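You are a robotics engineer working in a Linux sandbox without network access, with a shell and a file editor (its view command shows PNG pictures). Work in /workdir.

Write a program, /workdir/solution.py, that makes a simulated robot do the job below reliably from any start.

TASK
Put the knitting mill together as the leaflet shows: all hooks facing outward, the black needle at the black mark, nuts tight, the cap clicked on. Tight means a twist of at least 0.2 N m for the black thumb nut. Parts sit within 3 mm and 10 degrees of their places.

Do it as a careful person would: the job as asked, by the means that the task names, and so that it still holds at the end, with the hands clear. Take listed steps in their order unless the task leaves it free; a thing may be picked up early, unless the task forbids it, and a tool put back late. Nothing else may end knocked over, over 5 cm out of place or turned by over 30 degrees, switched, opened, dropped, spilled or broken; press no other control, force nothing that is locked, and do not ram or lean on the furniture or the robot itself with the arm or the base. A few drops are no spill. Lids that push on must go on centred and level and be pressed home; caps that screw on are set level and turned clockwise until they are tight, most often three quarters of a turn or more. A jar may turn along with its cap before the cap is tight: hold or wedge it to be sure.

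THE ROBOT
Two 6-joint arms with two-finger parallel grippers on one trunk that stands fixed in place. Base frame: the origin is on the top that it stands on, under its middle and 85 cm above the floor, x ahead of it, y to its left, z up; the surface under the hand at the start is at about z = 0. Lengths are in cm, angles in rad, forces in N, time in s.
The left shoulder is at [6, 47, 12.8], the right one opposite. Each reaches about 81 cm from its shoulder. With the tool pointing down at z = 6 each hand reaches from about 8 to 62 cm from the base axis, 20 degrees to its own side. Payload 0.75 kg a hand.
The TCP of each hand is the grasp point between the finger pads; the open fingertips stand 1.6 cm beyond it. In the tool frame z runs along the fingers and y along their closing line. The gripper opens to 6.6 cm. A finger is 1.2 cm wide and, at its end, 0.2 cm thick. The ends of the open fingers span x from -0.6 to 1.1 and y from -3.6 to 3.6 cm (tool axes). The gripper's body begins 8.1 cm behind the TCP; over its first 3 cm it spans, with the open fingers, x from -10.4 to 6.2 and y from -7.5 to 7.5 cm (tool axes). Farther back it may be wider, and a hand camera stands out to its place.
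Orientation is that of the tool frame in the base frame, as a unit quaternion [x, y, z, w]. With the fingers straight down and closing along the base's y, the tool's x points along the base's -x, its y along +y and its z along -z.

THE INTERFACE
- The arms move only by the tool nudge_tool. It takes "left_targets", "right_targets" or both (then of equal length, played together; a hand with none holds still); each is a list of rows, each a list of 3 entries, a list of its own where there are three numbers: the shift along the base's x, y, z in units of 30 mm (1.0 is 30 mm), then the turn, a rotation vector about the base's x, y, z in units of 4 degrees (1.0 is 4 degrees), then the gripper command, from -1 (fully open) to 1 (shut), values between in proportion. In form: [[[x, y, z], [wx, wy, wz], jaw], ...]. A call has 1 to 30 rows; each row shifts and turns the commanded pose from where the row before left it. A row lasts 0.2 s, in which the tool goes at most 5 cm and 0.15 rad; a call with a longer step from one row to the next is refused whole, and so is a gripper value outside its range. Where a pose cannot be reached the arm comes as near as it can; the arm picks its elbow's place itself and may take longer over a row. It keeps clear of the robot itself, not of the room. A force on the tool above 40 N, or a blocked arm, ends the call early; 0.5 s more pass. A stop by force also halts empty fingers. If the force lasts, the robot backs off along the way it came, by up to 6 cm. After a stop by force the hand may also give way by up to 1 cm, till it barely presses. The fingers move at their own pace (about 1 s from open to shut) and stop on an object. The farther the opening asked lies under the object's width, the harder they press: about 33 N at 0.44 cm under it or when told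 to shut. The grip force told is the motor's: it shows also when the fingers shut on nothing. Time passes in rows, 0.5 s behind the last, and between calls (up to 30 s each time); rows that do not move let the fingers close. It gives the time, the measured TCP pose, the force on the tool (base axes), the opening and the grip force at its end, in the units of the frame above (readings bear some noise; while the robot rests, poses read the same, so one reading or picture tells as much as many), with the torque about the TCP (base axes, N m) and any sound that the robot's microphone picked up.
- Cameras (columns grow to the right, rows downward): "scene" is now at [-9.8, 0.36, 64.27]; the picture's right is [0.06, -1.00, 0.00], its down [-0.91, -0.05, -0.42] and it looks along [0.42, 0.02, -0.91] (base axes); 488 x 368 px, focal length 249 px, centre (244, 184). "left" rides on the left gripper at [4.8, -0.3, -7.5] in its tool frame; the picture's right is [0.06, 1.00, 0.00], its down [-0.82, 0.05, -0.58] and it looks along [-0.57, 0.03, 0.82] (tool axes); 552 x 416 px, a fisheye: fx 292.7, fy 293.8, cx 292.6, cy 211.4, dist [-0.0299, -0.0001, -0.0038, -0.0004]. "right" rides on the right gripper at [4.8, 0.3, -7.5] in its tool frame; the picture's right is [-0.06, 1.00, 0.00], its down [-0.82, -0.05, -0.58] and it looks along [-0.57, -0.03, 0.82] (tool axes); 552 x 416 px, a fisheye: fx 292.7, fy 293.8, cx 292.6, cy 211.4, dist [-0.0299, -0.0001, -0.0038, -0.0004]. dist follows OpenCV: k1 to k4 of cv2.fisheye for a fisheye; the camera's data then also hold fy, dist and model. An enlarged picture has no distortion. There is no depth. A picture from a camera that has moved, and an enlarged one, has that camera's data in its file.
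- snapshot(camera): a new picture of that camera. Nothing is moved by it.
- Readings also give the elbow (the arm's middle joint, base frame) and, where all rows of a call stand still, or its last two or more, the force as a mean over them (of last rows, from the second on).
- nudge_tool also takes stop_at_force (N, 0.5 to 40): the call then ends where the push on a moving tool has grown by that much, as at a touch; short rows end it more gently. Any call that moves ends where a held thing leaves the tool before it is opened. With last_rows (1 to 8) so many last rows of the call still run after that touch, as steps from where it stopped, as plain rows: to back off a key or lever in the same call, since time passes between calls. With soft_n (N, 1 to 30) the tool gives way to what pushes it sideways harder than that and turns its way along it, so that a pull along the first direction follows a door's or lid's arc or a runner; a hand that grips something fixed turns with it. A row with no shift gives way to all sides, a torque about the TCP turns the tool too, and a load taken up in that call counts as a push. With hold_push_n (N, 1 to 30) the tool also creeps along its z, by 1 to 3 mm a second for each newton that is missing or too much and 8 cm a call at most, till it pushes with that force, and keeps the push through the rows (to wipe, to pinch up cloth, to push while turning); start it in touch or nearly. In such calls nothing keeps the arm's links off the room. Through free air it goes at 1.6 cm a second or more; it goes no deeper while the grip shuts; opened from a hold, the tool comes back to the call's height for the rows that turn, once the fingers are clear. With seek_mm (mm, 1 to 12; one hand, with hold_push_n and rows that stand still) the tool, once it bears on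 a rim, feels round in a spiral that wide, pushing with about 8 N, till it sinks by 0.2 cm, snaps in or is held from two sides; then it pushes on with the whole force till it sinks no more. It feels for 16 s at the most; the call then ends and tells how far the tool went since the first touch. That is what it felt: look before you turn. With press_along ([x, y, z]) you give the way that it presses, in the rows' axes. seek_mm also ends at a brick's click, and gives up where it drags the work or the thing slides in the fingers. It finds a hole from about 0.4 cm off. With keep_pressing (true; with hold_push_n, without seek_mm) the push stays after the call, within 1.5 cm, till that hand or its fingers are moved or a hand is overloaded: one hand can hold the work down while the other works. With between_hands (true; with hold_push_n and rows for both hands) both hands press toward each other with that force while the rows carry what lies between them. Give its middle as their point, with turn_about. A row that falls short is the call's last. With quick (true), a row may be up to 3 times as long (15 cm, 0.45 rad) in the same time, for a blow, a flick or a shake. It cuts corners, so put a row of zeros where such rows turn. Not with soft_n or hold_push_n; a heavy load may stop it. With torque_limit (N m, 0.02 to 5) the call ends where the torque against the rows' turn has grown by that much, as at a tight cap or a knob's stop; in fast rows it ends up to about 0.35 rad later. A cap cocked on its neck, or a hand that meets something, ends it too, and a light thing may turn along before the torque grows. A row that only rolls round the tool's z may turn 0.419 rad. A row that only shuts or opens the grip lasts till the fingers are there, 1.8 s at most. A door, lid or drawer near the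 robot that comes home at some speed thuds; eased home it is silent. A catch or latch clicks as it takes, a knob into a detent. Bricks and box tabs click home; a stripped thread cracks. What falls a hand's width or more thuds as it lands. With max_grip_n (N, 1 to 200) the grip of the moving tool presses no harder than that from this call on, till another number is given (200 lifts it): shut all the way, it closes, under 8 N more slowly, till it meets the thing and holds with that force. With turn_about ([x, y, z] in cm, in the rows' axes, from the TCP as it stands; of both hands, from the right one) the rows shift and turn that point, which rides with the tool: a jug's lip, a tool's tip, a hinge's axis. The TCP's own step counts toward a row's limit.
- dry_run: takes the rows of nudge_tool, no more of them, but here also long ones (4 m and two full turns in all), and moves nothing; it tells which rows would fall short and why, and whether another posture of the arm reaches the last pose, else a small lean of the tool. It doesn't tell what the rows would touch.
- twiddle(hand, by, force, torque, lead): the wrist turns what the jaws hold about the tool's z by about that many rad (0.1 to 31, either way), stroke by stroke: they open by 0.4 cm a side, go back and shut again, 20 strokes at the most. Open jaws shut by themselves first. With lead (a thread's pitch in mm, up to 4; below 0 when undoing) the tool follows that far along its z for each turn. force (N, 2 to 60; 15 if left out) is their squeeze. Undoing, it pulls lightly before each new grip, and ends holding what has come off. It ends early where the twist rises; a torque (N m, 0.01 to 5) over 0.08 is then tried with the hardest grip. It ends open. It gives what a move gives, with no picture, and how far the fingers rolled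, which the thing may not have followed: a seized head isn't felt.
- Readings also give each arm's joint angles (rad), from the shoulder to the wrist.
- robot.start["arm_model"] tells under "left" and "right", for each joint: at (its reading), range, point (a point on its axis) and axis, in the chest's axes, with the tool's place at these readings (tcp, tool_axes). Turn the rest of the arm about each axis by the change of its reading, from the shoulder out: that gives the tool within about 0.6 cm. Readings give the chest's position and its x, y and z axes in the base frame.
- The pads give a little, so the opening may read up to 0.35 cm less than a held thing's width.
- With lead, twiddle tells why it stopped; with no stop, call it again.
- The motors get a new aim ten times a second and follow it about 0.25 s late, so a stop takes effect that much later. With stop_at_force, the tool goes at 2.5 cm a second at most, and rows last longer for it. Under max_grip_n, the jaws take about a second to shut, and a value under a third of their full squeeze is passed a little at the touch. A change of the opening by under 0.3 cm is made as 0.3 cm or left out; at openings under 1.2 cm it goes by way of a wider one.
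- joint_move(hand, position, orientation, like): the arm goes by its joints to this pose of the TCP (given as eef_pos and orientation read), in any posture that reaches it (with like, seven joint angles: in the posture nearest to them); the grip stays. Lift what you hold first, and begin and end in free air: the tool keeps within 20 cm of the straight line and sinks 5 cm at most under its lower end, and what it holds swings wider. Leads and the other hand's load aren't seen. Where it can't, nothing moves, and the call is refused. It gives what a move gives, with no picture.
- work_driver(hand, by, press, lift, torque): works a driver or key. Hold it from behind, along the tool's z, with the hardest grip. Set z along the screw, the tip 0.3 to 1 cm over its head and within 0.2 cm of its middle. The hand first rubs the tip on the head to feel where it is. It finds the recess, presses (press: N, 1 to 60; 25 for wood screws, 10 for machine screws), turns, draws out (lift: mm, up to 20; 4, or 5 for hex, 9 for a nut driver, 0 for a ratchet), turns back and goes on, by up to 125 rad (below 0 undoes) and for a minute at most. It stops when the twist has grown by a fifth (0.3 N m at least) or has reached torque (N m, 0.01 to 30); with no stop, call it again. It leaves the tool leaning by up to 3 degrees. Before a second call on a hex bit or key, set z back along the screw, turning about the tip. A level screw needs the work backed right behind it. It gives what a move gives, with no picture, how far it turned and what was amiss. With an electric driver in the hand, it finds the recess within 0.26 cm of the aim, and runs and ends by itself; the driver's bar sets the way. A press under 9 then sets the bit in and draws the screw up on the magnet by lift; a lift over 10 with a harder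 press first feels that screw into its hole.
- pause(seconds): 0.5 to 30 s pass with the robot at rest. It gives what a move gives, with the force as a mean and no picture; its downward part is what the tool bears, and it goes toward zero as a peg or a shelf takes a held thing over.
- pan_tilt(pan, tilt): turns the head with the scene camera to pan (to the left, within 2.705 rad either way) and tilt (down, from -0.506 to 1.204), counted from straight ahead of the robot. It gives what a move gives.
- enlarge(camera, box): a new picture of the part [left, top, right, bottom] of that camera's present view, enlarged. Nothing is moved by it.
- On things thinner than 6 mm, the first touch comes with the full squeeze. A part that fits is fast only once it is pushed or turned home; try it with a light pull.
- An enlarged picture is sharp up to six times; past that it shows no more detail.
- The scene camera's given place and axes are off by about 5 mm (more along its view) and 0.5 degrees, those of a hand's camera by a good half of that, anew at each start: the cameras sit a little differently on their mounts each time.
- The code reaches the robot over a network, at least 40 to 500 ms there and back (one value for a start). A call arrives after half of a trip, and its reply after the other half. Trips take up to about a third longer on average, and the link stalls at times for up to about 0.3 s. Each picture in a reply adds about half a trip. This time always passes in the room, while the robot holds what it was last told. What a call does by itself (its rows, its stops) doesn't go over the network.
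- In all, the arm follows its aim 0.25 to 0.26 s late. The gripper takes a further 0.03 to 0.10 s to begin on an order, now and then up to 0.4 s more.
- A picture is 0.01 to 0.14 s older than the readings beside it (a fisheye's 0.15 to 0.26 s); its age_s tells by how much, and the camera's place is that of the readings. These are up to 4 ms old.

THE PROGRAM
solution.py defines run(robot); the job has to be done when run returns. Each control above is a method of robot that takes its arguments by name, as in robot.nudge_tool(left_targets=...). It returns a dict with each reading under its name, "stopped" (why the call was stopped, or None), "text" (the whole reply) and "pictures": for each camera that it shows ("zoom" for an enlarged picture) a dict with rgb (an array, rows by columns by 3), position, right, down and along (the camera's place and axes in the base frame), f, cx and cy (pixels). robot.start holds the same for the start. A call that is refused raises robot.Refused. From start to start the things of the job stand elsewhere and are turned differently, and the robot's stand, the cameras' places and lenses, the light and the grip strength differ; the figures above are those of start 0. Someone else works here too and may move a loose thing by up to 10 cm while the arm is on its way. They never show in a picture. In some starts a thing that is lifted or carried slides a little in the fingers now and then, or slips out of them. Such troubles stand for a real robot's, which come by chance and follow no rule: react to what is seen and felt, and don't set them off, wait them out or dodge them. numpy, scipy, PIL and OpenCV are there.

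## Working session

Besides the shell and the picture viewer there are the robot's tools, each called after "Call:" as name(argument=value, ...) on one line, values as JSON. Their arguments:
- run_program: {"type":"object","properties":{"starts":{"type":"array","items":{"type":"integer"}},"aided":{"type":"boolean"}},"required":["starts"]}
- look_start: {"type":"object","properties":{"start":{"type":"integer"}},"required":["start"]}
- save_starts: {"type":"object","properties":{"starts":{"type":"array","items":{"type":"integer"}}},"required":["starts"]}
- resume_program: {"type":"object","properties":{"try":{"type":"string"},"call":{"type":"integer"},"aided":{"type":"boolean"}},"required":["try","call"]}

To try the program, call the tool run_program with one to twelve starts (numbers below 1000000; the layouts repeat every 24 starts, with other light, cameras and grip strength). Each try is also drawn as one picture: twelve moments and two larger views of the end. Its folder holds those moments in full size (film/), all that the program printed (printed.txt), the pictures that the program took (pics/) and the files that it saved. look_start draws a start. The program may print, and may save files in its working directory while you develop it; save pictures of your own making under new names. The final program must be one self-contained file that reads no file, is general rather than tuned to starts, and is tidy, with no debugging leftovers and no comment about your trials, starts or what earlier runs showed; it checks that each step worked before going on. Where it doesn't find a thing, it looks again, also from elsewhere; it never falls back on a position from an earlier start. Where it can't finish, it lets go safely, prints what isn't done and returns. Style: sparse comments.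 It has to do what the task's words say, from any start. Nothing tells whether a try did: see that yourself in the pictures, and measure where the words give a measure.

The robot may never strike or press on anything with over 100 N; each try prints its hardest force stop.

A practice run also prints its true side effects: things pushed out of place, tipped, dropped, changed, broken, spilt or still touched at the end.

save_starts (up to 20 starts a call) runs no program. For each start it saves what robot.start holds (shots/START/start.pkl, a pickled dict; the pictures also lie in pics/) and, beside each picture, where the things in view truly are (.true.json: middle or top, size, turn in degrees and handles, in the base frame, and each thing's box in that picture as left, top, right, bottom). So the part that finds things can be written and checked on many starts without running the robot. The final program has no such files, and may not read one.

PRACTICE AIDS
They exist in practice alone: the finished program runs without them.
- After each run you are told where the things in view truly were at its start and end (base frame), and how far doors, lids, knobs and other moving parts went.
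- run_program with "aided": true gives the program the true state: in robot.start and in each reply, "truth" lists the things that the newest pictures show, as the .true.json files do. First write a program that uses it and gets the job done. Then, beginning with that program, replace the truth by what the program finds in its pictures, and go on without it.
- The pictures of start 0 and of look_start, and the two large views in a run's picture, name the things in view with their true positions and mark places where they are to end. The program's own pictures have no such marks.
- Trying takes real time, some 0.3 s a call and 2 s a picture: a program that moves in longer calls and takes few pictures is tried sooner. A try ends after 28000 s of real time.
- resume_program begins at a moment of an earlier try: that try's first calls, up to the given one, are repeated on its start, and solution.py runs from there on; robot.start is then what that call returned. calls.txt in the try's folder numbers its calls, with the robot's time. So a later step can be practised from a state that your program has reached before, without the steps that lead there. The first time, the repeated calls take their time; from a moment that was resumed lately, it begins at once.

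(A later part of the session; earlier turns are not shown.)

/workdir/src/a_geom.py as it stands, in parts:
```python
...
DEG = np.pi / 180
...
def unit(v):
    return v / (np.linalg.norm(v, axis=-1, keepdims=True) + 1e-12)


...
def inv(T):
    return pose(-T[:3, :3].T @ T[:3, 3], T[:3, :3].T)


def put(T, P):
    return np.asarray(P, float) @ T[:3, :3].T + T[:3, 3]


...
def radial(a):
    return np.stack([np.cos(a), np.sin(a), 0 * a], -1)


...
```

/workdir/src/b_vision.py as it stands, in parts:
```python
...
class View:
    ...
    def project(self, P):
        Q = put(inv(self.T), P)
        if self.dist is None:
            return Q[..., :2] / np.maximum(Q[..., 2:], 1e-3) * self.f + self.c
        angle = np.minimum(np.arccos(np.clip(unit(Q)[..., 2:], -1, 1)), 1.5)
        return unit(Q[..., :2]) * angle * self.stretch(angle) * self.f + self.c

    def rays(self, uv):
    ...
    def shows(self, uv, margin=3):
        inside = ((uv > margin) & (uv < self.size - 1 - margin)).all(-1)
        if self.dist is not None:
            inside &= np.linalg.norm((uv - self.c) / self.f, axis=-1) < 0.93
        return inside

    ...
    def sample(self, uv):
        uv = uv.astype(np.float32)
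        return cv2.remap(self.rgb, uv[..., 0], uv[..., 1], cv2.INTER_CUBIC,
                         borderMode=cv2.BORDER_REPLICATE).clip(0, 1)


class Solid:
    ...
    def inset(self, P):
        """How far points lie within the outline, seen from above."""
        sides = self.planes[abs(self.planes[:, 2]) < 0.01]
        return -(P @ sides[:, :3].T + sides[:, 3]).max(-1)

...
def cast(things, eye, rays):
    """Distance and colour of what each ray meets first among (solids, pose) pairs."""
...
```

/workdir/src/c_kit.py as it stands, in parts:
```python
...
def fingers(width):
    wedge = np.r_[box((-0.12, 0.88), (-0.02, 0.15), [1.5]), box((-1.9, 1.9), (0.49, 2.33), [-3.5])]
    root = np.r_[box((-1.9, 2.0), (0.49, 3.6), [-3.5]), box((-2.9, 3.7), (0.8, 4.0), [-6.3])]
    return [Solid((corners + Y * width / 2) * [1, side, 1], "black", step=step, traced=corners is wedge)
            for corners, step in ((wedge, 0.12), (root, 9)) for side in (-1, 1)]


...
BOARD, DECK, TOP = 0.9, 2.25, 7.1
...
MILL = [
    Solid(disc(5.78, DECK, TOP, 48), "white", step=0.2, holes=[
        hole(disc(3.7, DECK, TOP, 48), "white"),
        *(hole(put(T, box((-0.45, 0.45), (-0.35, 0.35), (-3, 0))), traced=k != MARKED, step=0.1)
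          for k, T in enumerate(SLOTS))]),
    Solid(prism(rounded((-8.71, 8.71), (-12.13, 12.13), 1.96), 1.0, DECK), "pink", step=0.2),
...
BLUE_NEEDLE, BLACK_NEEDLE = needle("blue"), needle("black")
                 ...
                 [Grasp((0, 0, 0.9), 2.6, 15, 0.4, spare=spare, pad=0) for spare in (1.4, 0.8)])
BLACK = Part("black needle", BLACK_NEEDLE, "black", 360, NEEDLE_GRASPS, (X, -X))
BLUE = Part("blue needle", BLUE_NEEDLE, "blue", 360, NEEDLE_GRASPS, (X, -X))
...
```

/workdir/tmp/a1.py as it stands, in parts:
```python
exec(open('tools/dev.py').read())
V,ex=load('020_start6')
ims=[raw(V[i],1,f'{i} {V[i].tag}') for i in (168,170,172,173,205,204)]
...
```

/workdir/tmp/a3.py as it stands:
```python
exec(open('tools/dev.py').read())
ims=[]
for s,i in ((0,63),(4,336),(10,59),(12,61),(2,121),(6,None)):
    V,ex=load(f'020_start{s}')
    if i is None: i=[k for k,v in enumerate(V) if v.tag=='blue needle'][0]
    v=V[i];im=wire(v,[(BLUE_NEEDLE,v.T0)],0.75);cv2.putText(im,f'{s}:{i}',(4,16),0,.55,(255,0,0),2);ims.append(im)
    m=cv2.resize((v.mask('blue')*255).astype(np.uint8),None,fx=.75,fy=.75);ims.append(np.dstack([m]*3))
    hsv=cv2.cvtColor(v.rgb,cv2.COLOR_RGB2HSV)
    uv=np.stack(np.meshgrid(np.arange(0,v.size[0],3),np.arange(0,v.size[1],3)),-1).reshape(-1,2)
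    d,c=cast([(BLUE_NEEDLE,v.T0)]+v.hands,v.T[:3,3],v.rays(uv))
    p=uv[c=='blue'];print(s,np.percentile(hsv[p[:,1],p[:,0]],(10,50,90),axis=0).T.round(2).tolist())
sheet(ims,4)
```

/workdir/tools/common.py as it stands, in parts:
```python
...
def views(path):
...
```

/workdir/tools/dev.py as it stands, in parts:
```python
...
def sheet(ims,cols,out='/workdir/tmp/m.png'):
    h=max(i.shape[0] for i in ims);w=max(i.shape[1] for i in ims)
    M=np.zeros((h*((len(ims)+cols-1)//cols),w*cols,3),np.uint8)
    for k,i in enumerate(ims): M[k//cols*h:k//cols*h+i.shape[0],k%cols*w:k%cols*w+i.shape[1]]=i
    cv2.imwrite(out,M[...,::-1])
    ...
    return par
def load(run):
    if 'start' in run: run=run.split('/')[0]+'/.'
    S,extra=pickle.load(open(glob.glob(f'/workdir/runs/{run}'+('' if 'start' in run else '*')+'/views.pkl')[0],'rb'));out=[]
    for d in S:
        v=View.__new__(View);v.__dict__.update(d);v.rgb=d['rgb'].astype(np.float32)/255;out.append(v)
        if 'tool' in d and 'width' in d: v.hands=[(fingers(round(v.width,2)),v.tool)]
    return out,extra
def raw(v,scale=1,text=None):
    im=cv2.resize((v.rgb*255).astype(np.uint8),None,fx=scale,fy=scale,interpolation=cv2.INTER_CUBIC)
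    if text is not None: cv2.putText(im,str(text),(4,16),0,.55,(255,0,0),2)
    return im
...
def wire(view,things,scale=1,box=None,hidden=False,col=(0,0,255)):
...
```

View /workdir/tmp/m.png

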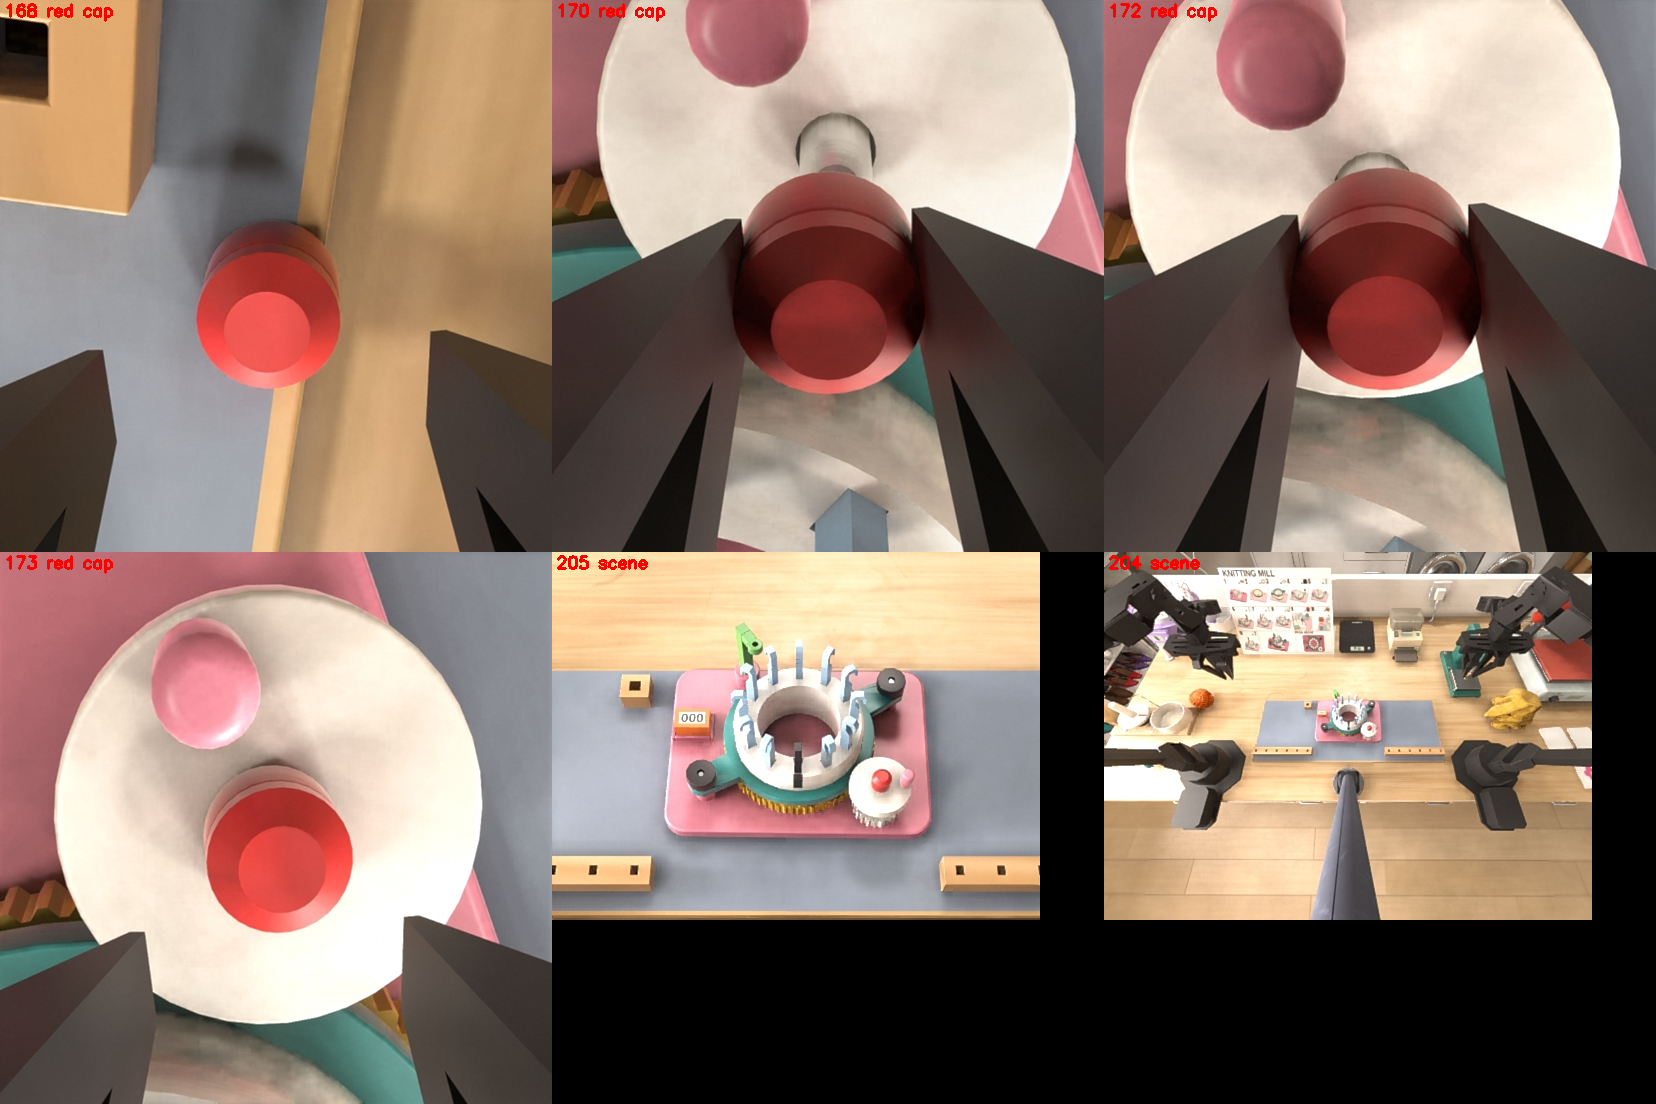

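```bash
cd /workdir && python3 - <<'E'
s=open('tools/dev.py').read()
old=s[s.index("def load(run):"):s.index("def raw(")]
new='''class LazyView(View):
    def __init__(s): pass
    def __getattr__(s,k):
        if k=='rgb':
            s.rgb=s.u8.astype(np.float32)/255;return s.rgb
        raise AttributeError(k)
def load(run):
    S,extra=pickle.load(open(glob.glob(f'/workdir/runs/{run}'+('' if 'start' in run else '*')+'/views.pkl')[0],'rb'));out=[]
    for d in S:
        v=LazyView();d['u8']=d.pop('rgb');v.__dict__.update(d);out.append(v)
        if 'tool' in d and 'width' in d: v.hands=[(fingers(round(v.width,2)),v.tool)]
    return out,extra
'''
open('tools/dev.py','w').write(s.replace(old,new))
E
python3 tmp/a3.py
```

```text
0 [[30.0, 204.71, 207.91], [0.11, 0.26, 0.44], [0.46, 0.63, 0.84]]
4 [[32.46, 202.04, 205.31], [0.11, 0.28, 0.39], [0.49, 0.67, 0.85]]
10 [[31.84, 204.49, 207.0], [0.13, 0.28, 0.41], [0.42, 0.57, 0.84]]
12 [[34.26, 189.23, 197.78], [0.11, 0.24, 0.47], [0.41, 0.53, 0.84]]
2 [[30.0, 200.0, 202.76], [0.04, 0.2, 0.49], [0.33, 0.47, 0.58]]
6 [[29.29, 198.46, 203.33], [0.06, 0.19, 0.5], [0.53, 0.68, 1.0]]
```

View /workdir/tmp/m.png

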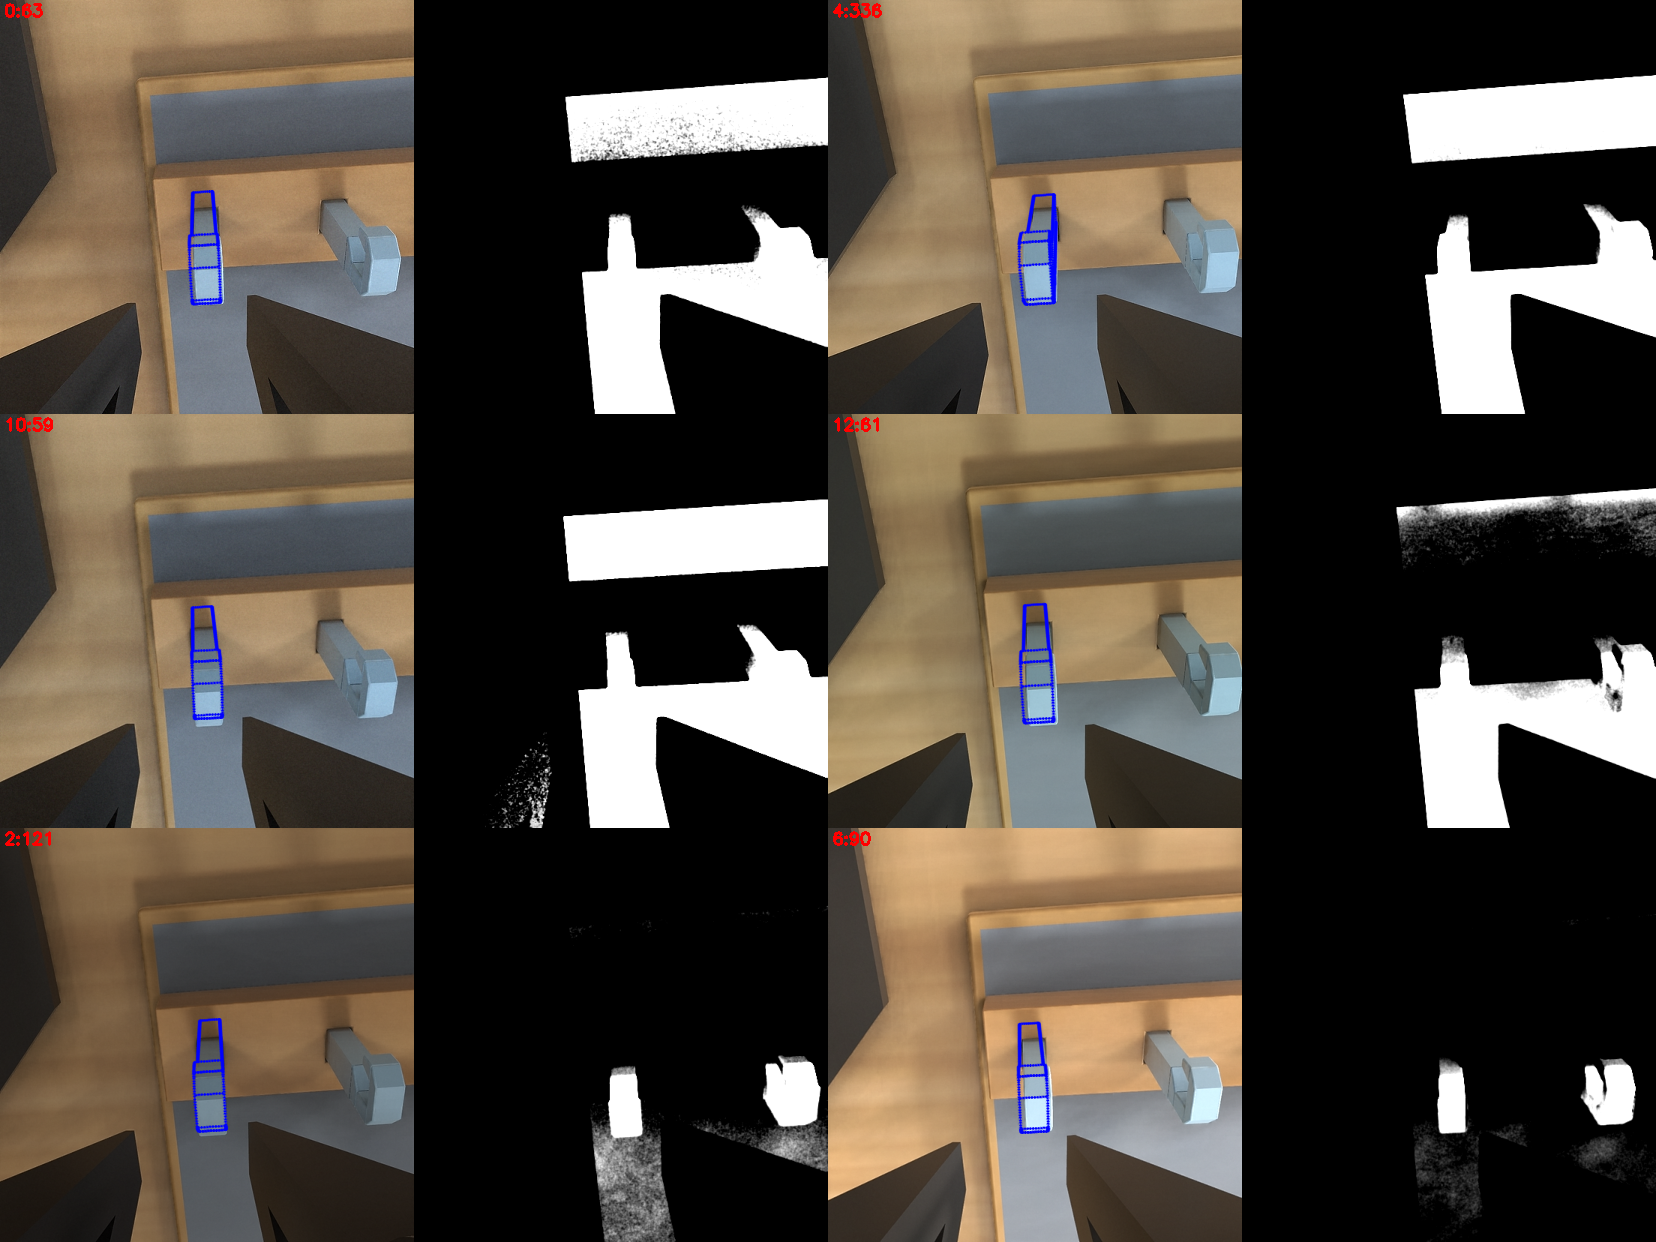

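```bash
cd /workdir && cat > tmp/a4.py <<'E'
exec(open('tools/dev.py').read())
def chroma(rgb):
    l=np.log(rgb+0.02);return np.stack([l[...,1]-l[...,0],l[...,2]-l[...,1],rgb.max(-1)],-1)
def pc(c): return ' '.join('[%.2f %.2f %.2f]'%tuple(x) for x in np.percentile(c,(10,50,90),axis=0).T)
for s in (0,2,4,6,10,12):
    V,ex=load(f'020_start{s}');M=ex['mill']
    for side in ('left','right'):
        W=[v for v in V if v.tag=='wide' and v.side==side][:4]
        B=[];D=[]
        for v in W:
            g=np.stack(np.meshgrid(np.arange(-14,9,.5),np.arange(-30,30,.5),[BOARD]),-1).reshape(-1,3);g=g[MILL[1].inset(g)<-1]
            P=put(M,g);uv=v.project(P);ok=v.shows(uv)&~np.isfinite(cast([(MILL,M)]+v.hands,v.T[:3,3],unit(P-v.T[:3,3]))[0])
            B.append(v.sample(uv[ok][None])[0])
            P=put(M,np.concatenate([r*radial(np.arange(15,360,30)*DEG)+TOP*Z for r in(4.2,4.8,5.4)]));uv=v.project(P);ok=v.shows(uv)&~np.isfinite(cast(v.hands,v.T[:3,3],unit(P-v.T[:3,3]))[0])
            D.append(v.sample(uv[ok][None])[0])
        B=np.concatenate(B);D=np.concatenate(D)
        print(s,side,'board',pc(chroma(B)),'drum',pc(chroma(D)))
        N=[]
        for v in [v for v in V if v.tag=='blue needle' and v.side==side][:6]:
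            uv=np.stack(np.meshgrid(np.arange(0,v.size[0],3),np.arange(0,v.size[1],3)),-1).reshape(-1,2)
            ry=v.rays(uv);d,c=cast([(BLUE_NEEDLE,v.T0)]+v.hands,v.T[:3,3],ry);z=put(inv(v.T0),v.T[:3,3]+ry*np.minimum(d,99)[:,None])[:,2]
            p=uv[(c=='blue')&(z>5)];N.append(v.rgb[p[:,1],p[:,0]])
        if N: print('          needle',pc(chroma(np.concatenate(N))))
    del V
E
python3 tmp/a4.py
```

```text
0 left board [-0.17 0.02 0.03] [-0.30 0.06 0.08] [0.53 0.64 0.83] drum [-0.12 -0.08 -0.03] [-0.15 -0.07 -0.04] [0.71 0.92 1.00]
0 right board [-0.00 0.06 0.49] [-0.14 0.06 0.08] [0.48 0.61 0.94] drum [-0.03 -0.00 0.05] [-0.05 -0.02 0.01] [0.72 0.92 0.99]
          needle [0.11 0.18 0.20] [0.07 0.11 0.13] [0.55 0.72 0.84]
2 left board [-0.22 0.05 0.07] [-0.62 0.02 0.04] [0.40 0.57 0.71] drum [-0.12 -0.06 -0.04] [-0.31 -0.11 -0.09] [0.50 0.79 0.92]
          needle [0.10 0.17 0.18] [0.02 0.07 0.08] [0.49 0.62 0.75]
2 right board [0.00 0.04 0.51] [-0.10 0.03 0.05] [0.38 0.52 0.63] drum [-0.21 -0.05 0.03] [-0.09 -0.07 0.04] [0.40 0.69 0.82]
          needle [0.07 0.15 0.18] [0.02 0.07 0.09] [0.17 0.40 0.60]
4 left board [0.04 0.11 0.12] [-0.04 0.10 0.11] [0.57 0.77 0.85] drum [-0.12 -0.00 0.00] [-0.23 -0.00 0.00] [0.72 1.00 1.00]
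4 right board [-0.11 0.09 0.60] [-0.09 0.07 0.09] [0.50 0.73 0.89] drum [-0.01 0.00 0.32] [-0.03 -0.01 0.00] [0.56 0.97 1.00]
          needle [0.10 0.20 0.21] [0.05 0.11 0.13] [0.55 0.69 0.85]
6 left board [-0.14 0.01 0.02] [-0.16 0.03 0.05] [0.50 0.65 0.78] drum [-0.15 -0.05 -0.01] [-0.22 -0.09 -0.02] [0.77 0.98 1.00]
          needle [0.06 0.13 0.16] [0.03 0.07 0.10] [0.19 0.70 0.96]
6 right board [-0.00 0.03 0.41] [-0.11 0.03 0.04] [0.57 0.78 1.00] drum [-0.03 0.00 0.22] [-0.07 -0.01 0.00] [0.74 1.00 1.00]
          needle [0.02 0.11 0.15] [0.01 0.05 0.07] [0.13 0.37 0.96]
10 left board [-0.09 0.12 0.14] [-0.01 0.11 0.12] [0.36 0.56 0.66] drum [-0.01 0.03 0.06] [-0.07 -0.01 0.01] [0.55 0.73 0.86]
10 right board [-0.10 0.09 0.59] [-0.11 0.09 0.11] [0.47 0.71 0.85] drum [0.00 0.02 0.08] [-0.02 -0.00 0.01] [0.72 0.95 1.00]
          needle [0.10 0.20 0.23] [0.06 0.13 0.14] [0.52 0.67 0.91]
12 left board [-0.05 0.04 0.06] [-0.38 -0.01 0.00] [0.64 0.78 0.85] drum [-0.09 -0.00 0.00] [-0.16 -0.02 0.00] [0.85 1.00 1.00]
12 right board [-0.06 0.09 0.44] [-0.22 0.01 0.05] [0.45 0.69 0.88] drum [0.00 0.02 0.37] [-0.08 -0.05 0.01] [0.67 0.95 1.00]
          needle [0.09 0.20 0.21] [-0.01 0.06 0.08] [0.49 0.63 0.85]
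```

```bash
cd /workdir && cat > tmp/a5.py <<'E'
exec(open('tools/dev.py').read())
V,ex=load('020_start6');ims=[]
I=[k for k,v in enumerate(V) if v.tag=='black needle'];print(I)
J=[k for k,v in enumerate(V) if v.tag=='blue needle'];print(J[:8])
def g(v): return (255*v.rgb**0.6).astype(np.uint8)
for i in I[1:5]+I[-1:]+J[1:4]:
    v=V[i];v.rgb=v.rgb**0.65;im=wire(v,[(BLUE_NEEDLE,v.T0)],0.75,col=(255,255,0));cv2.putText(im,f'{i}',(4,16),0,.55,(255,0,0),2);ims.append(im)
sheet(ims,4)
E
python3 tmp/a5.py
```

```text
[78, 80, 82, 84, 86, 88, 89]
[90, 92, 94, 95, 96, 98, 100, 101]
```

View /workdir/tmp/m.png

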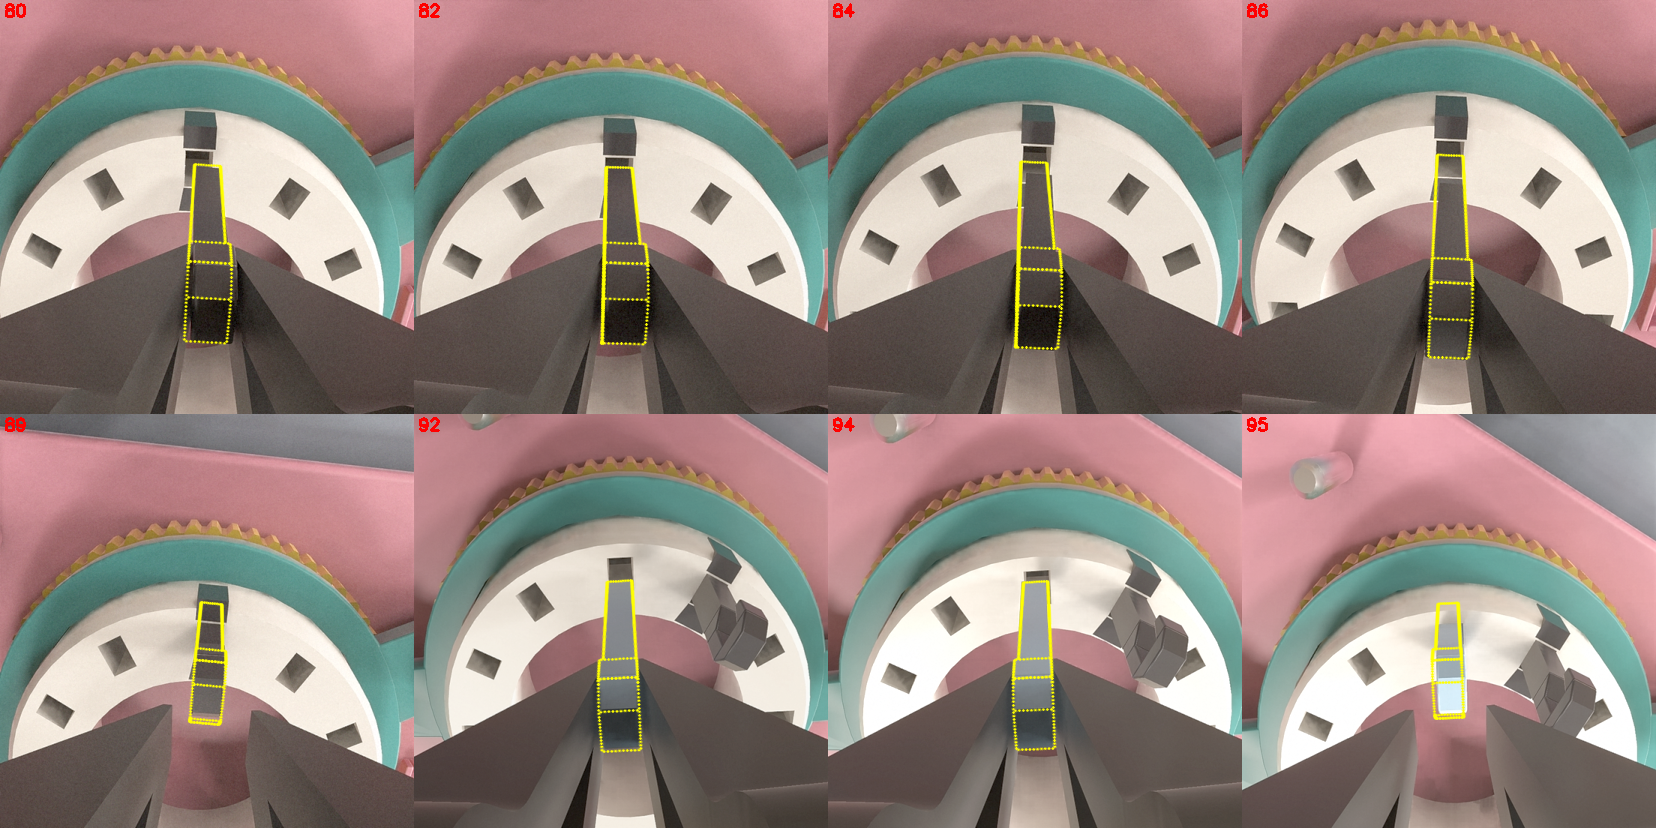

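```bash
cd /workdir && for s in 0 2 4 10 12; do echo "--- $s"; grep "^!!\|^== " runs/020_start$s/log.txt | cut -c1-110 | grep -v "blue needle" | awk '{k=$0; sub(/ t [0-9].*/,"",k); if(k!=p)print; p=k}' | head -32; done
```

```text
--- 0
== 0 yellow gear ring left cost 1.76 t 111.9 call 52  yaw/lean [(-10, 5), (-10, 0)]
== 1 teal clamp ring right cost 0.58 t 146.9 call 75  yaw/lean [(130, 0), (120, 0)]
== 2 black thumb nut right cost 0.60 t 195.1 call 105  yaw/lean [(75, 0), (45, 0)]
== 3 black thumb nut left cost 0.08 t 367.1 call 220  yaw/lean [(-75, 0), (-76, 0)]
== 4 black needle left cost 0.65 t 512.8 call 307  yaw/lean [(0, 0), (-2, 0)]
== 16 white crank wheel right cost 0.44 t 1504.7 call 1004  yaw/lean [(31, 1), (28, 0)]
== 17 red cap right cost 1.68 t 1555.9 call 1034  yaw/lean [(60, 0), (68, 0)]
== 18 orange row counter left cost 0.54 t 1606.7 call 1069  yaw/lean [(-24, 3), (-92, 0)]
== 19 green yarn guide left cost 4.65 t 1652.7 call 1094 staged yaw/lean [(-169, 1), (-45, 0)]
== 19 green yarn guide left cost 0.51 t 1717.9 call 1116  yaw/lean [(-45, 30), (-57, 60)]
!! the left arm was stopped on its way: None t 1735.9 call 1124 [[], []]
== 19 green yarn guide left cost 0.52 t 1761.3 call 1142  yaw/lean [(-45, 29), (-57, 60)]
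!! the left arm was stopped on its way: None t 1785.0 call 1150 [[], []]
== 19 green yarn guide left cost 0.55 t 1808.4 call 1166  yaw/lean [(-49, 29), (-57, 60)]
--- 2
== 0 yellow gear ring left cost 1.71 t 104.9 call 53  yaw/lean [(-30, 1), (-10, 0)]
== 1 teal clamp ring right cost 0.60 t 138.8 call 78  yaw/lean [(130, 0), (120, 0)]
== 2 black thumb nut right cost 0.57 t 185.8 call 111  yaw/lean [(77, 0), (45, 0)]
!! the mill has shifted t 225.7 call 139 [[], []]
== 3 black thumb nut left cost 0.05 t 355.0 call 228  yaw/lean [(-91, 0), (-74, 0)]
!! the mill has shifted t 511.2 call 328 [['stops so far: 1, the hardest at 40 N'], ['stops so far: 1, the har
== 4 black needle left cost 0.63 t 574.9 call 376  yaw/lean [(0, 0), (0, 0)]
!! the black needle is not on its seat t 608.9 call 401 [['stops so far: 1, the hardest at 40 N'], ['stops so 
== 4 black needle left cost 0.63 t 617.3 call 414  yaw/lean [(0, 0), (0, 0)]
!! the black needle is not where it was t 628.0 call 416 [['stops so far: 1, the hardest at 40 N'], ['stops so
== 4 black needle left cost 0.63 t 636.7 call 429  yaw/lean [(0, 0), (0, 0)]
!! the black needle is not where it was t 647.4 call 431 [['stops so far: 1, the hardest at 40 N'], ['stops so
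== 4 black needle left cost 0.63 t 656.0 call 445  yaw/lean [(0, 0), (0, 0)]
!! the black needle is not where it was t 667.0 call 447 [['stops so far: 1, the hardest at 40 N'], ['stops so
== 16 white crank wheel right cost 0.42 t 1380.4 call 980  yaw/lean [(30, 0), (30, 0)]
== 17 red cap right cost 3.31 t 1425.6 call 1009  yaw/lean [(-180, 0), (70, 0)]
== 18 orange row counter left cost 0.35 t 1473.1 call 1040  yaw/lean [(-71, 2), (-90, 0)]
== 19 green yarn guide left cost 1.12 t 1524.8 call 1078  yaw/lean [(68, 29), (-55, 60)]
!! the left arm was stopped on its way: None t 1550.3 call 1088 [['stops so far: 1, the hardest at 40 N'], ['s
== 19 green yarn guide left cost 1.39 t 1579.2 call 1110  yaw/lean [(69, 30), (-55, 60)]
!! the left arm was stopped on its way: None t 1605.5 call 1119 [['stops so far: 1, the hardest at 40 N'], ['s
== 19 green yarn guide left cost 1.25 t 1630.0 call 1137  yaw/lean [(69, 30), (-55, 60)]
!! the left arm was stopped on its way: None t 1656.5 call 1146 [['stops so far: 1, the hardest at 40 N'], ['s
== 19 green yarn guide left cost 1.34 t 1680.9 call 1164  yaw/lean [(70, 29), (-55, 60)]
!! the left arm was stopped on its way: None t 1707.0 call 1173 [['stops so far: 1, the hardest at 40 N'], ['s
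--- 4
== 0 yellow gear ring left cost 1.69 t 106.7 call 52  yaw/lean [(-50, 0), (-130, 0)]
== 1 teal clamp ring right cost 0.63 t 138.9 call 75  yaw/lean [(130, 0), (120, 0)]
== 2 black thumb nut right cost 0.67 t 189.2 call 108  yaw/lean [(77, 0), (75, 0)]
!! the black thumb nut is not on its seat t 323.7 call 201 [[], []]
== 2 black thumb nut right cost 0.91 t 331.6 call 219  yaw/lean [(75, 0), (47, 0)]
!! the nut does not get tight t 750.6 call 435 [[], []]
!! no grip is found for the black thumb nut t 1510.0 call 883 [[], []]
== 4 black needle left cost 0.65 t 1772.9 call 1106  yaw/lean [(0, 0), (2, 0)]
== 16 white crank wheel right cost 0.48 t 2791.4 call 1925  yaw/lean [(31, 1), (32, 0)]
== 17 red cap right cost 0.47 t 2838.0 call 1954  yaw/lean [(-160, 0), (72, 0)]
== 18 orange row counter left cost 1.22 t 2887.9 call 1989  yaw/lean [(-115, 17), (2, 15)]
== 19 green yarn guide left cost 0.98 t 2931.6 call 2016  yaw/lean [(-86, 20), (-53, 70)]
!! the left arm was stopped on its way: None t 2951.0 call 2024 [[], []]
== 19 green yarn guide left cost 0.98 t 2973.4 call 2042  yaw/lean [(-86, 20), (-53, 70)]
!! the left arm was stopped on its way: None t 2999.5 call 2050 [[], []]
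== 19 green yarn guide left cost 0.97 t 3025.2 call 2071  yaw/lean [(-85, 20), (-53, 70)]
!! the left arm was stopped on its way: None t 3052.1 call 2079 [[], []]
== 19 green yarn guide left cost 0.97 t 3079.3 call 2102  yaw/lean [(-85, 20), (-53, 70)]
!! the left arm was stopped on its way: None t 3105.5 call 2110 [[], []]
--- 10
== 0 yellow gear ring left cost 1.72 t 106.6 call 52  yaw/lean [(-50, 0), (-130, 0)]
== 1 teal clamp ring right cost 0.59 t 141.1 call 78  yaw/lean [(130, 0), (120, 0)]
== 2 black thumb nut right cost 0.61 t 187.9 call 107  yaw/lean [(77, 0), (75, 0)]
== 3 black thumb nut left cost 0.07 t 348.4 call 225  yaw/lean [(-75, 0), (-76, 0)]
== 4 black needle left cost 0.68 t 497.9 call 329  yaw/lean [(0, 0), (-1, 0)]
== 16 white crank wheel right cost 0.42 t 1367.2 call 1017  yaw/lean [(31, 1), (29, 0)]
== 17 red cap right cost 5.12 t 1411.1 call 1046  yaw/lean [(60, 0), (69, 0)]
== 18 orange row counter left cost 0.41 t 1452.5 call 1077  yaw/lean [(-61, 1), (-91, 0)]
== 19 green yarn guide right cost 4.86 t 1492.6 call 1103 staged yaw/lean [(82, 32), (-56, 60)]
== 19 green yarn guide left cost 1.00 t 1540.8 call 1130  yaw/lean [(-145, 0), (34, 0)]
--- 12
== 0 yellow gear ring left cost 1.78 t 119.9 call 52  yaw/lean [(-10, 6), (-10, 0)]
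== 1 teal clamp ring right cost 0.58 t 157.9 call 76  yaw/lean [(130, 1), (120, 0)]
== 2 black thumb nut right cost 0.57 t 211.4 call 108  yaw/lean [(75, 2), (75, 0)]
== 3 black thumb nut left cost 0.03 t 388.6 call 216  yaw/lean [(-75, 0), (-75, 0)]
== 4 black needle left cost 0.69 t 577.7 call 331  yaw/lean [(0, 0), (-1, 0)]
== 16 white crank wheel right cost 0.41 t 1704.2 call 1141  yaw/lean [(30, 1), (29, 0)]
== 17 red cap right cost 0.11 t 1765.3 call 1175  yaw/lean [(100, 0), (69, 0)]
== 18 orange row counter left cost 0.45 t 1814.2 call 1206  yaw/lean [(-56, 2), (-91, 0)]
== 19 green yarn guide left cost 0.88 t 1863.0 call 1234  yaw/lean [(179, 0), (34, 0)]
!! the green yarn guide does not go in t 1952.5 call 1292 [[], []]
== 19 green yarn guide left cost 0.89 t 1986.7 call 1310  yaw/lean [(179, 1), (34, 0)]
!! the green yarn guide does not go in t 2093.7 call 1375 [[], []]
== 19 green yarn guide left cost 0.89 t 2127.9 call 1393  yaw/lean [(179, 0), (34, 0)]
!! the green yarn guide does not go in t 2224.3 call 1451 [[], []]
== 19 green yarn guide left cost 0.89 t 2259.0 call 1469  yaw/lean [(178, 1), (34, 0)]
!! the green yarn guide does not go in t 2378.2 call 1543 [[], []]
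```

```bash
cd /workdir && cat > tmp/a6.py <<'E'
import pickle,numpy as np
np.set_printoptions(precision=2,suppress=True,linewidth=200)
for s in (2,4):
    L=pickle.load(open(f'runs/020_start{s}/lag.pkl','rb'))
    idx=[i for i,l in enumerate(L) if isinstance(l[1],str) and 'as far as' in l[3]]
    print(s,len(idx))
    for i in idx[:2]:
        print(L[i][3].replace('\n',' / ')[-300:],L[i][2]);p=L[i-1];print('from',p[1],'n',len(p[2]),'to',p[2][-1]);print(np.array(p[2])[::4])
E
python3 tmp/a6.py; grep -v "^   \[" runs/020_start12/log.txt | awk '/^== 19 /{p++} p==1' | cut -c1-150 | grep -v " sink " | head -40
```

```text
2 0
4 0
== 19 green yarn guide left cost 0.88 t 1863.0 call 1234  yaw/lean [(179, 0), (34, 0)]
  inspect 0.92 0.73 [ 0.9  1.9 -0.3  1.8 -0.4  0.2]
  at grasp [ 0.3 -0.3  0.2  0.  -0.   0.1]
  width 0.94 [ 0.   0.  -0.5  0.1  0.1  0.1]
   mill 0.68 n 636 [ 0.3  0.7 -0.6  0.  -0.5 -0.1]
  in hand 0.64 0.38 [-2.9 -2.   0.1 -1.8  0.6 -0.1] width 0.92
   mill 0.67 n 618 [ 0.3  0.1 -1.   0.  -0.5 -0.1]
  in hand 0.65 0.40 [-0.3 -2.8  0.2 -1.9  0.2  0.2] width 0.92
   lower 1.75 [ 0.2 -1.  20.4 -0.2  0.1  0.1] [1.9, -3.0, 9.7] []
   lower 0.85 [ 1.9 -2.9 20.5 -0.8 -0.7 -0.3] [4.2, -6.5, 20.1] []
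   mill 0.66 n 638 [ 0.3  0.2 -0.3 -0.  -0.3 -0.1]
  in hand 0.64 0.39 [-0.7 -1.9  0.1 -1.3  0.4  0.1] width 0.9
   lower 1.75 [ 1.1 -0.8 19.5 -0.3 -0.3 -0.1] [6.7, -9.4, 14.1] []
   lower 0.85 [ 2.3 -2.9 19.5 -1.2 -0.8 -0.1] [5.5, -6.9, 19.1] []
   mill 0.67 n 654 [ 0.5 -0.2 -0.1 -0.  -0.2 -0.1]
  in hand 0.68 0.39 [-0.6 -0.   0.1 -0.1  0.3  0.3] width 0.9
   lower 1.75 [-0.1  0.  19.4 -0.1 -0.2 -0.2] [4.1, -3.1, 11.4] []
   lower 0.85 [ 1.2 -2.2 19.3 -1.2 -0.7  0.1] [4.6, -5.7, 20.5] []
   mill 0.69 n 665 [ 0.1 -0.1 -0.2 -0.1 -0.1 -0.1]
  in hand 0.69 0.42 [ 0.2  0.1  0.5  0.  -0.1  0.2] width 0.9
   lower 1.75 [ 1.   0.2 19.5  0.  -0.2 -0. ] [4.9, -8.5, 15.4] []
   lower 0.85 [ 2.3 -1.8 19.7 -0.7 -0.7 -0. ] [3.4, -6.5, 20.9] []
   mill 0.64 n 622 [ 0.3 -0.2 -0.2 -0.  -0.2 -0.1]
  in hand 0.71 0.44 [ 0.6  0.   0.5 -0.  -0.3 -0.1] width 0.9
   lower 1.75 [-0.1 -0.5 20.   0.  -0.2 -0. ] [3.4, -2.6, 11.9] []
   lower 0.85 [ 1.6 -2.7 19.9 -0.8 -0.7  0. ] [3.7, -6.5, 20.9] []
   mill 0.68 n 643 [ 0.3 -0.4 -0.2 -0.  -0.1 -0.1]
  in hand 0.73 0.46 [-0.2 -0.2  0.1 -0.1  0.   0. ] width 0.9
   lower 1.75 [-0.1 -0.7 20.2 -0.2  0.2  0.2] [4.3, -8.4, 14.0] []
   lower 0.85 [ 1.  -2.4 19.9 -1.  -0.6  0. ] [5.6, -5.8, 20.5] []
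!! the green yarn guide does not go in t 1952.5 call 1292 [[], []]
   lower 1.70 [ 0.5 -0.3 17.4 -0.1 -0.2  0.1] [2.9, -2.0, 4.9] []
   lower 1.00 [ 0.3 -0.5 10.9 -0.1 -0.1  0.1] [0.2, -2.4, 5.3] []
   lower 0.40 [ 0.5 -0.8  4.7 -0.1 -0.   0.2] [1.0, -0.6, 4.6] []
   lower 0.00 [ 0.5 -0.8  0.7  0.1  0.1 -0.2] [0.0, -1.1, 4.7] []
  track 0.60 [ 0.4  0.1  0.   0.  -0.  -0.2]
  rack 0.36 [11.35 22.82] uuauuu
  rack 0.42 [ 11.14 -23.59] uuuuuu
  spot green yarn guide 0.77 [31.68 15.4   5.06]
green yarn guide [299.  160.1   9.1   0.4   0.7   0.1]
```

```bash
cd /workdir && cat > tmp/a6.py <<'E'
import pickle,numpy as np
np.set_printoptions(precision=2,suppress=True,linewidth=200)
for s in (2,4,6,0):
    L=pickle.load(open(f'runs/020_start{s}/lag.pkl','rb'))
    idx=[i for i,l in enumerate(L) if isinstance(l[1],str) and i>2 and not isinstance(L[i-1][1],str) and len(L[i-1])==7 and L[i-1][6]]
    print(s,len(idx))
    for i in idx[-1:]:
        print(L[i][3].replace('\n',' / ')[-100:],L[i][2]);p=L[i-1];print('from',p[1],'n',len(p[2]),'to',p[2][-1]);print(np.array(p[2])[::5])
E
python3 tmp/a6.py; python3 - <<'E'
import pickle,numpy as np
s=pickle.load(open('/workdir/shots/0/start.pkl','rb'));print(s['arm_model']['left']['range'])
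E
```

```text
2 4
1.0, 0.0], [0.0, 0.0, 1.0]] / head pan, tilt: [-0.002, 1.152] / stops so far: 1, the hardest at 40 N [ 1.02 -0.07  2.13 -0.09  0.06  0.09]
from [0.61 0.09 2.2  0.71 0.86 1.34] n 42 to [ 1.04  0.06  2.23  0.39 -0.19 -0.36]
[[ 0.61  0.09  2.2   0.71  0.86  1.34]
 [ 0.66 -0.09  2.02  0.51  1.1   1.59]
 [ 0.86 -0.11  1.97  0.17  0.97  1.59]
 [ 1.01 -0.11  1.97 -0.16  0.83  1.52]
 [ 1.1  -0.11  2.02 -0.48  0.65  1.39]
 [ 1.1  -0.11  2.09 -0.75  0.39  1.18]
 [ 1.03 -0.08  2.12 -0.52  0.1   0.53]
 [ 0.99 -0.02  2.17 -0.99 -0.05  0.98]
 [ 1.02  0.04  2.23  0.2  -0.16 -0.18]]
4 4
.81] / chest axes: [[1.0, 0.0, 0.0], [0.0, 1.0, 0.0], [0.0, 0.0, 1.0]] / head pan, tilt: [0.0, 1.15] [ 1.01 -0.14  2.22  1.51  0.06 -1.54]
from [ 1.07  0.18  2.02 -0.14  1.25 -0.34] n 25 to [ 1.09  0.11  2.33  0.29 -0.55 -0.2 ]
[[ 1.07  0.18  2.02 -0.14  1.25 -0.34]
 [ 1.05  0.    1.85 -0.1   1.5  -0.41]
 [ 0.93 -0.12  1.95  0.14  1.08 -0.56]
 [ 0.9  -0.18  2.12  0.45  0.54 -0.68]
 [ 1.04 -0.11  2.24  0.33 -0.16 -0.31]]
6 1
81] / chest axes: [[1.0, 0.0, 0.0], [0.0, 1.0, 0.0], [0.0, 0.0, 1.0]] / head pan, tilt: [0.0, 1.148] [ 1.04  0.05  2.2  -0.04 -0.13  0.04]
from [ 0.88  0.18  1.98 -0.37  0.95 -1.7 ] n 48 to [ 1.07  0.08  2.21  0.41 -0.2  -0.41]
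[[ 0.88  0.18  1.98 -0.37  0.95 -1.7 ]
 [ 0.9   0.03  1.8  -0.34  1.24 -1.72]
 [ 0.99 -0.02  1.87 -0.44  1.08 -1.22]
 [ 1.06 -0.06  1.94 -0.56  0.92 -0.72]
 [ 1.1  -0.08  2.01 -0.69  0.73 -0.24]
 [ 1.12 -0.09  2.06 -0.82  0.53  0.22]
 [ 1.1  -0.09  2.09 -0.92  0.31  0.66]
 [ 1.05 -0.05  2.1  -0.62  0.09  0.6 ]
 [ 1.01 -0.01  2.15 -1.23 -0.06  1.2 ]
 [ 1.04  0.05  2.2   0.03 -0.15 -0.05]]
0 2
82] / chest axes: [[1.0, 0.0, 0.0], [0.0, 1.0, 0.0], [0.0, 0.0, 1.0]] / head pan, tilt: [0.0, 1.152] [ 1.   -0.05  2.15 -0.28  0.02  0.32]
from [ 0.75  0.26  1.94  0.06  1.47 -0.04] n 27 to [ 1.01  0.08  2.24  0.2  -0.21 -0.15]
[[ 0.75  0.26  1.94  0.06  1.47 -0.04]
 [ 0.78  0.09  1.78  0.04  1.71  0.01]
 [ 0.96 -0.04  1.84 -0.1   1.3   0.22]
 [ 1.06 -0.12  2.   -0.28  0.76  0.39]
 [ 1.01 -0.07  2.12 -0.37  0.07  0.42]
 [ 1.    0.05  2.22  0.03 -0.16  0.01]]
[[-3.05433, 3.05433], [-1.81514, 1.22173], [0.0, 0.0], [0.03491, 3.10669], [-3.05433, 3.05433], [-1.8326, 2.19911], [-3.05433, 3.05433]]
```

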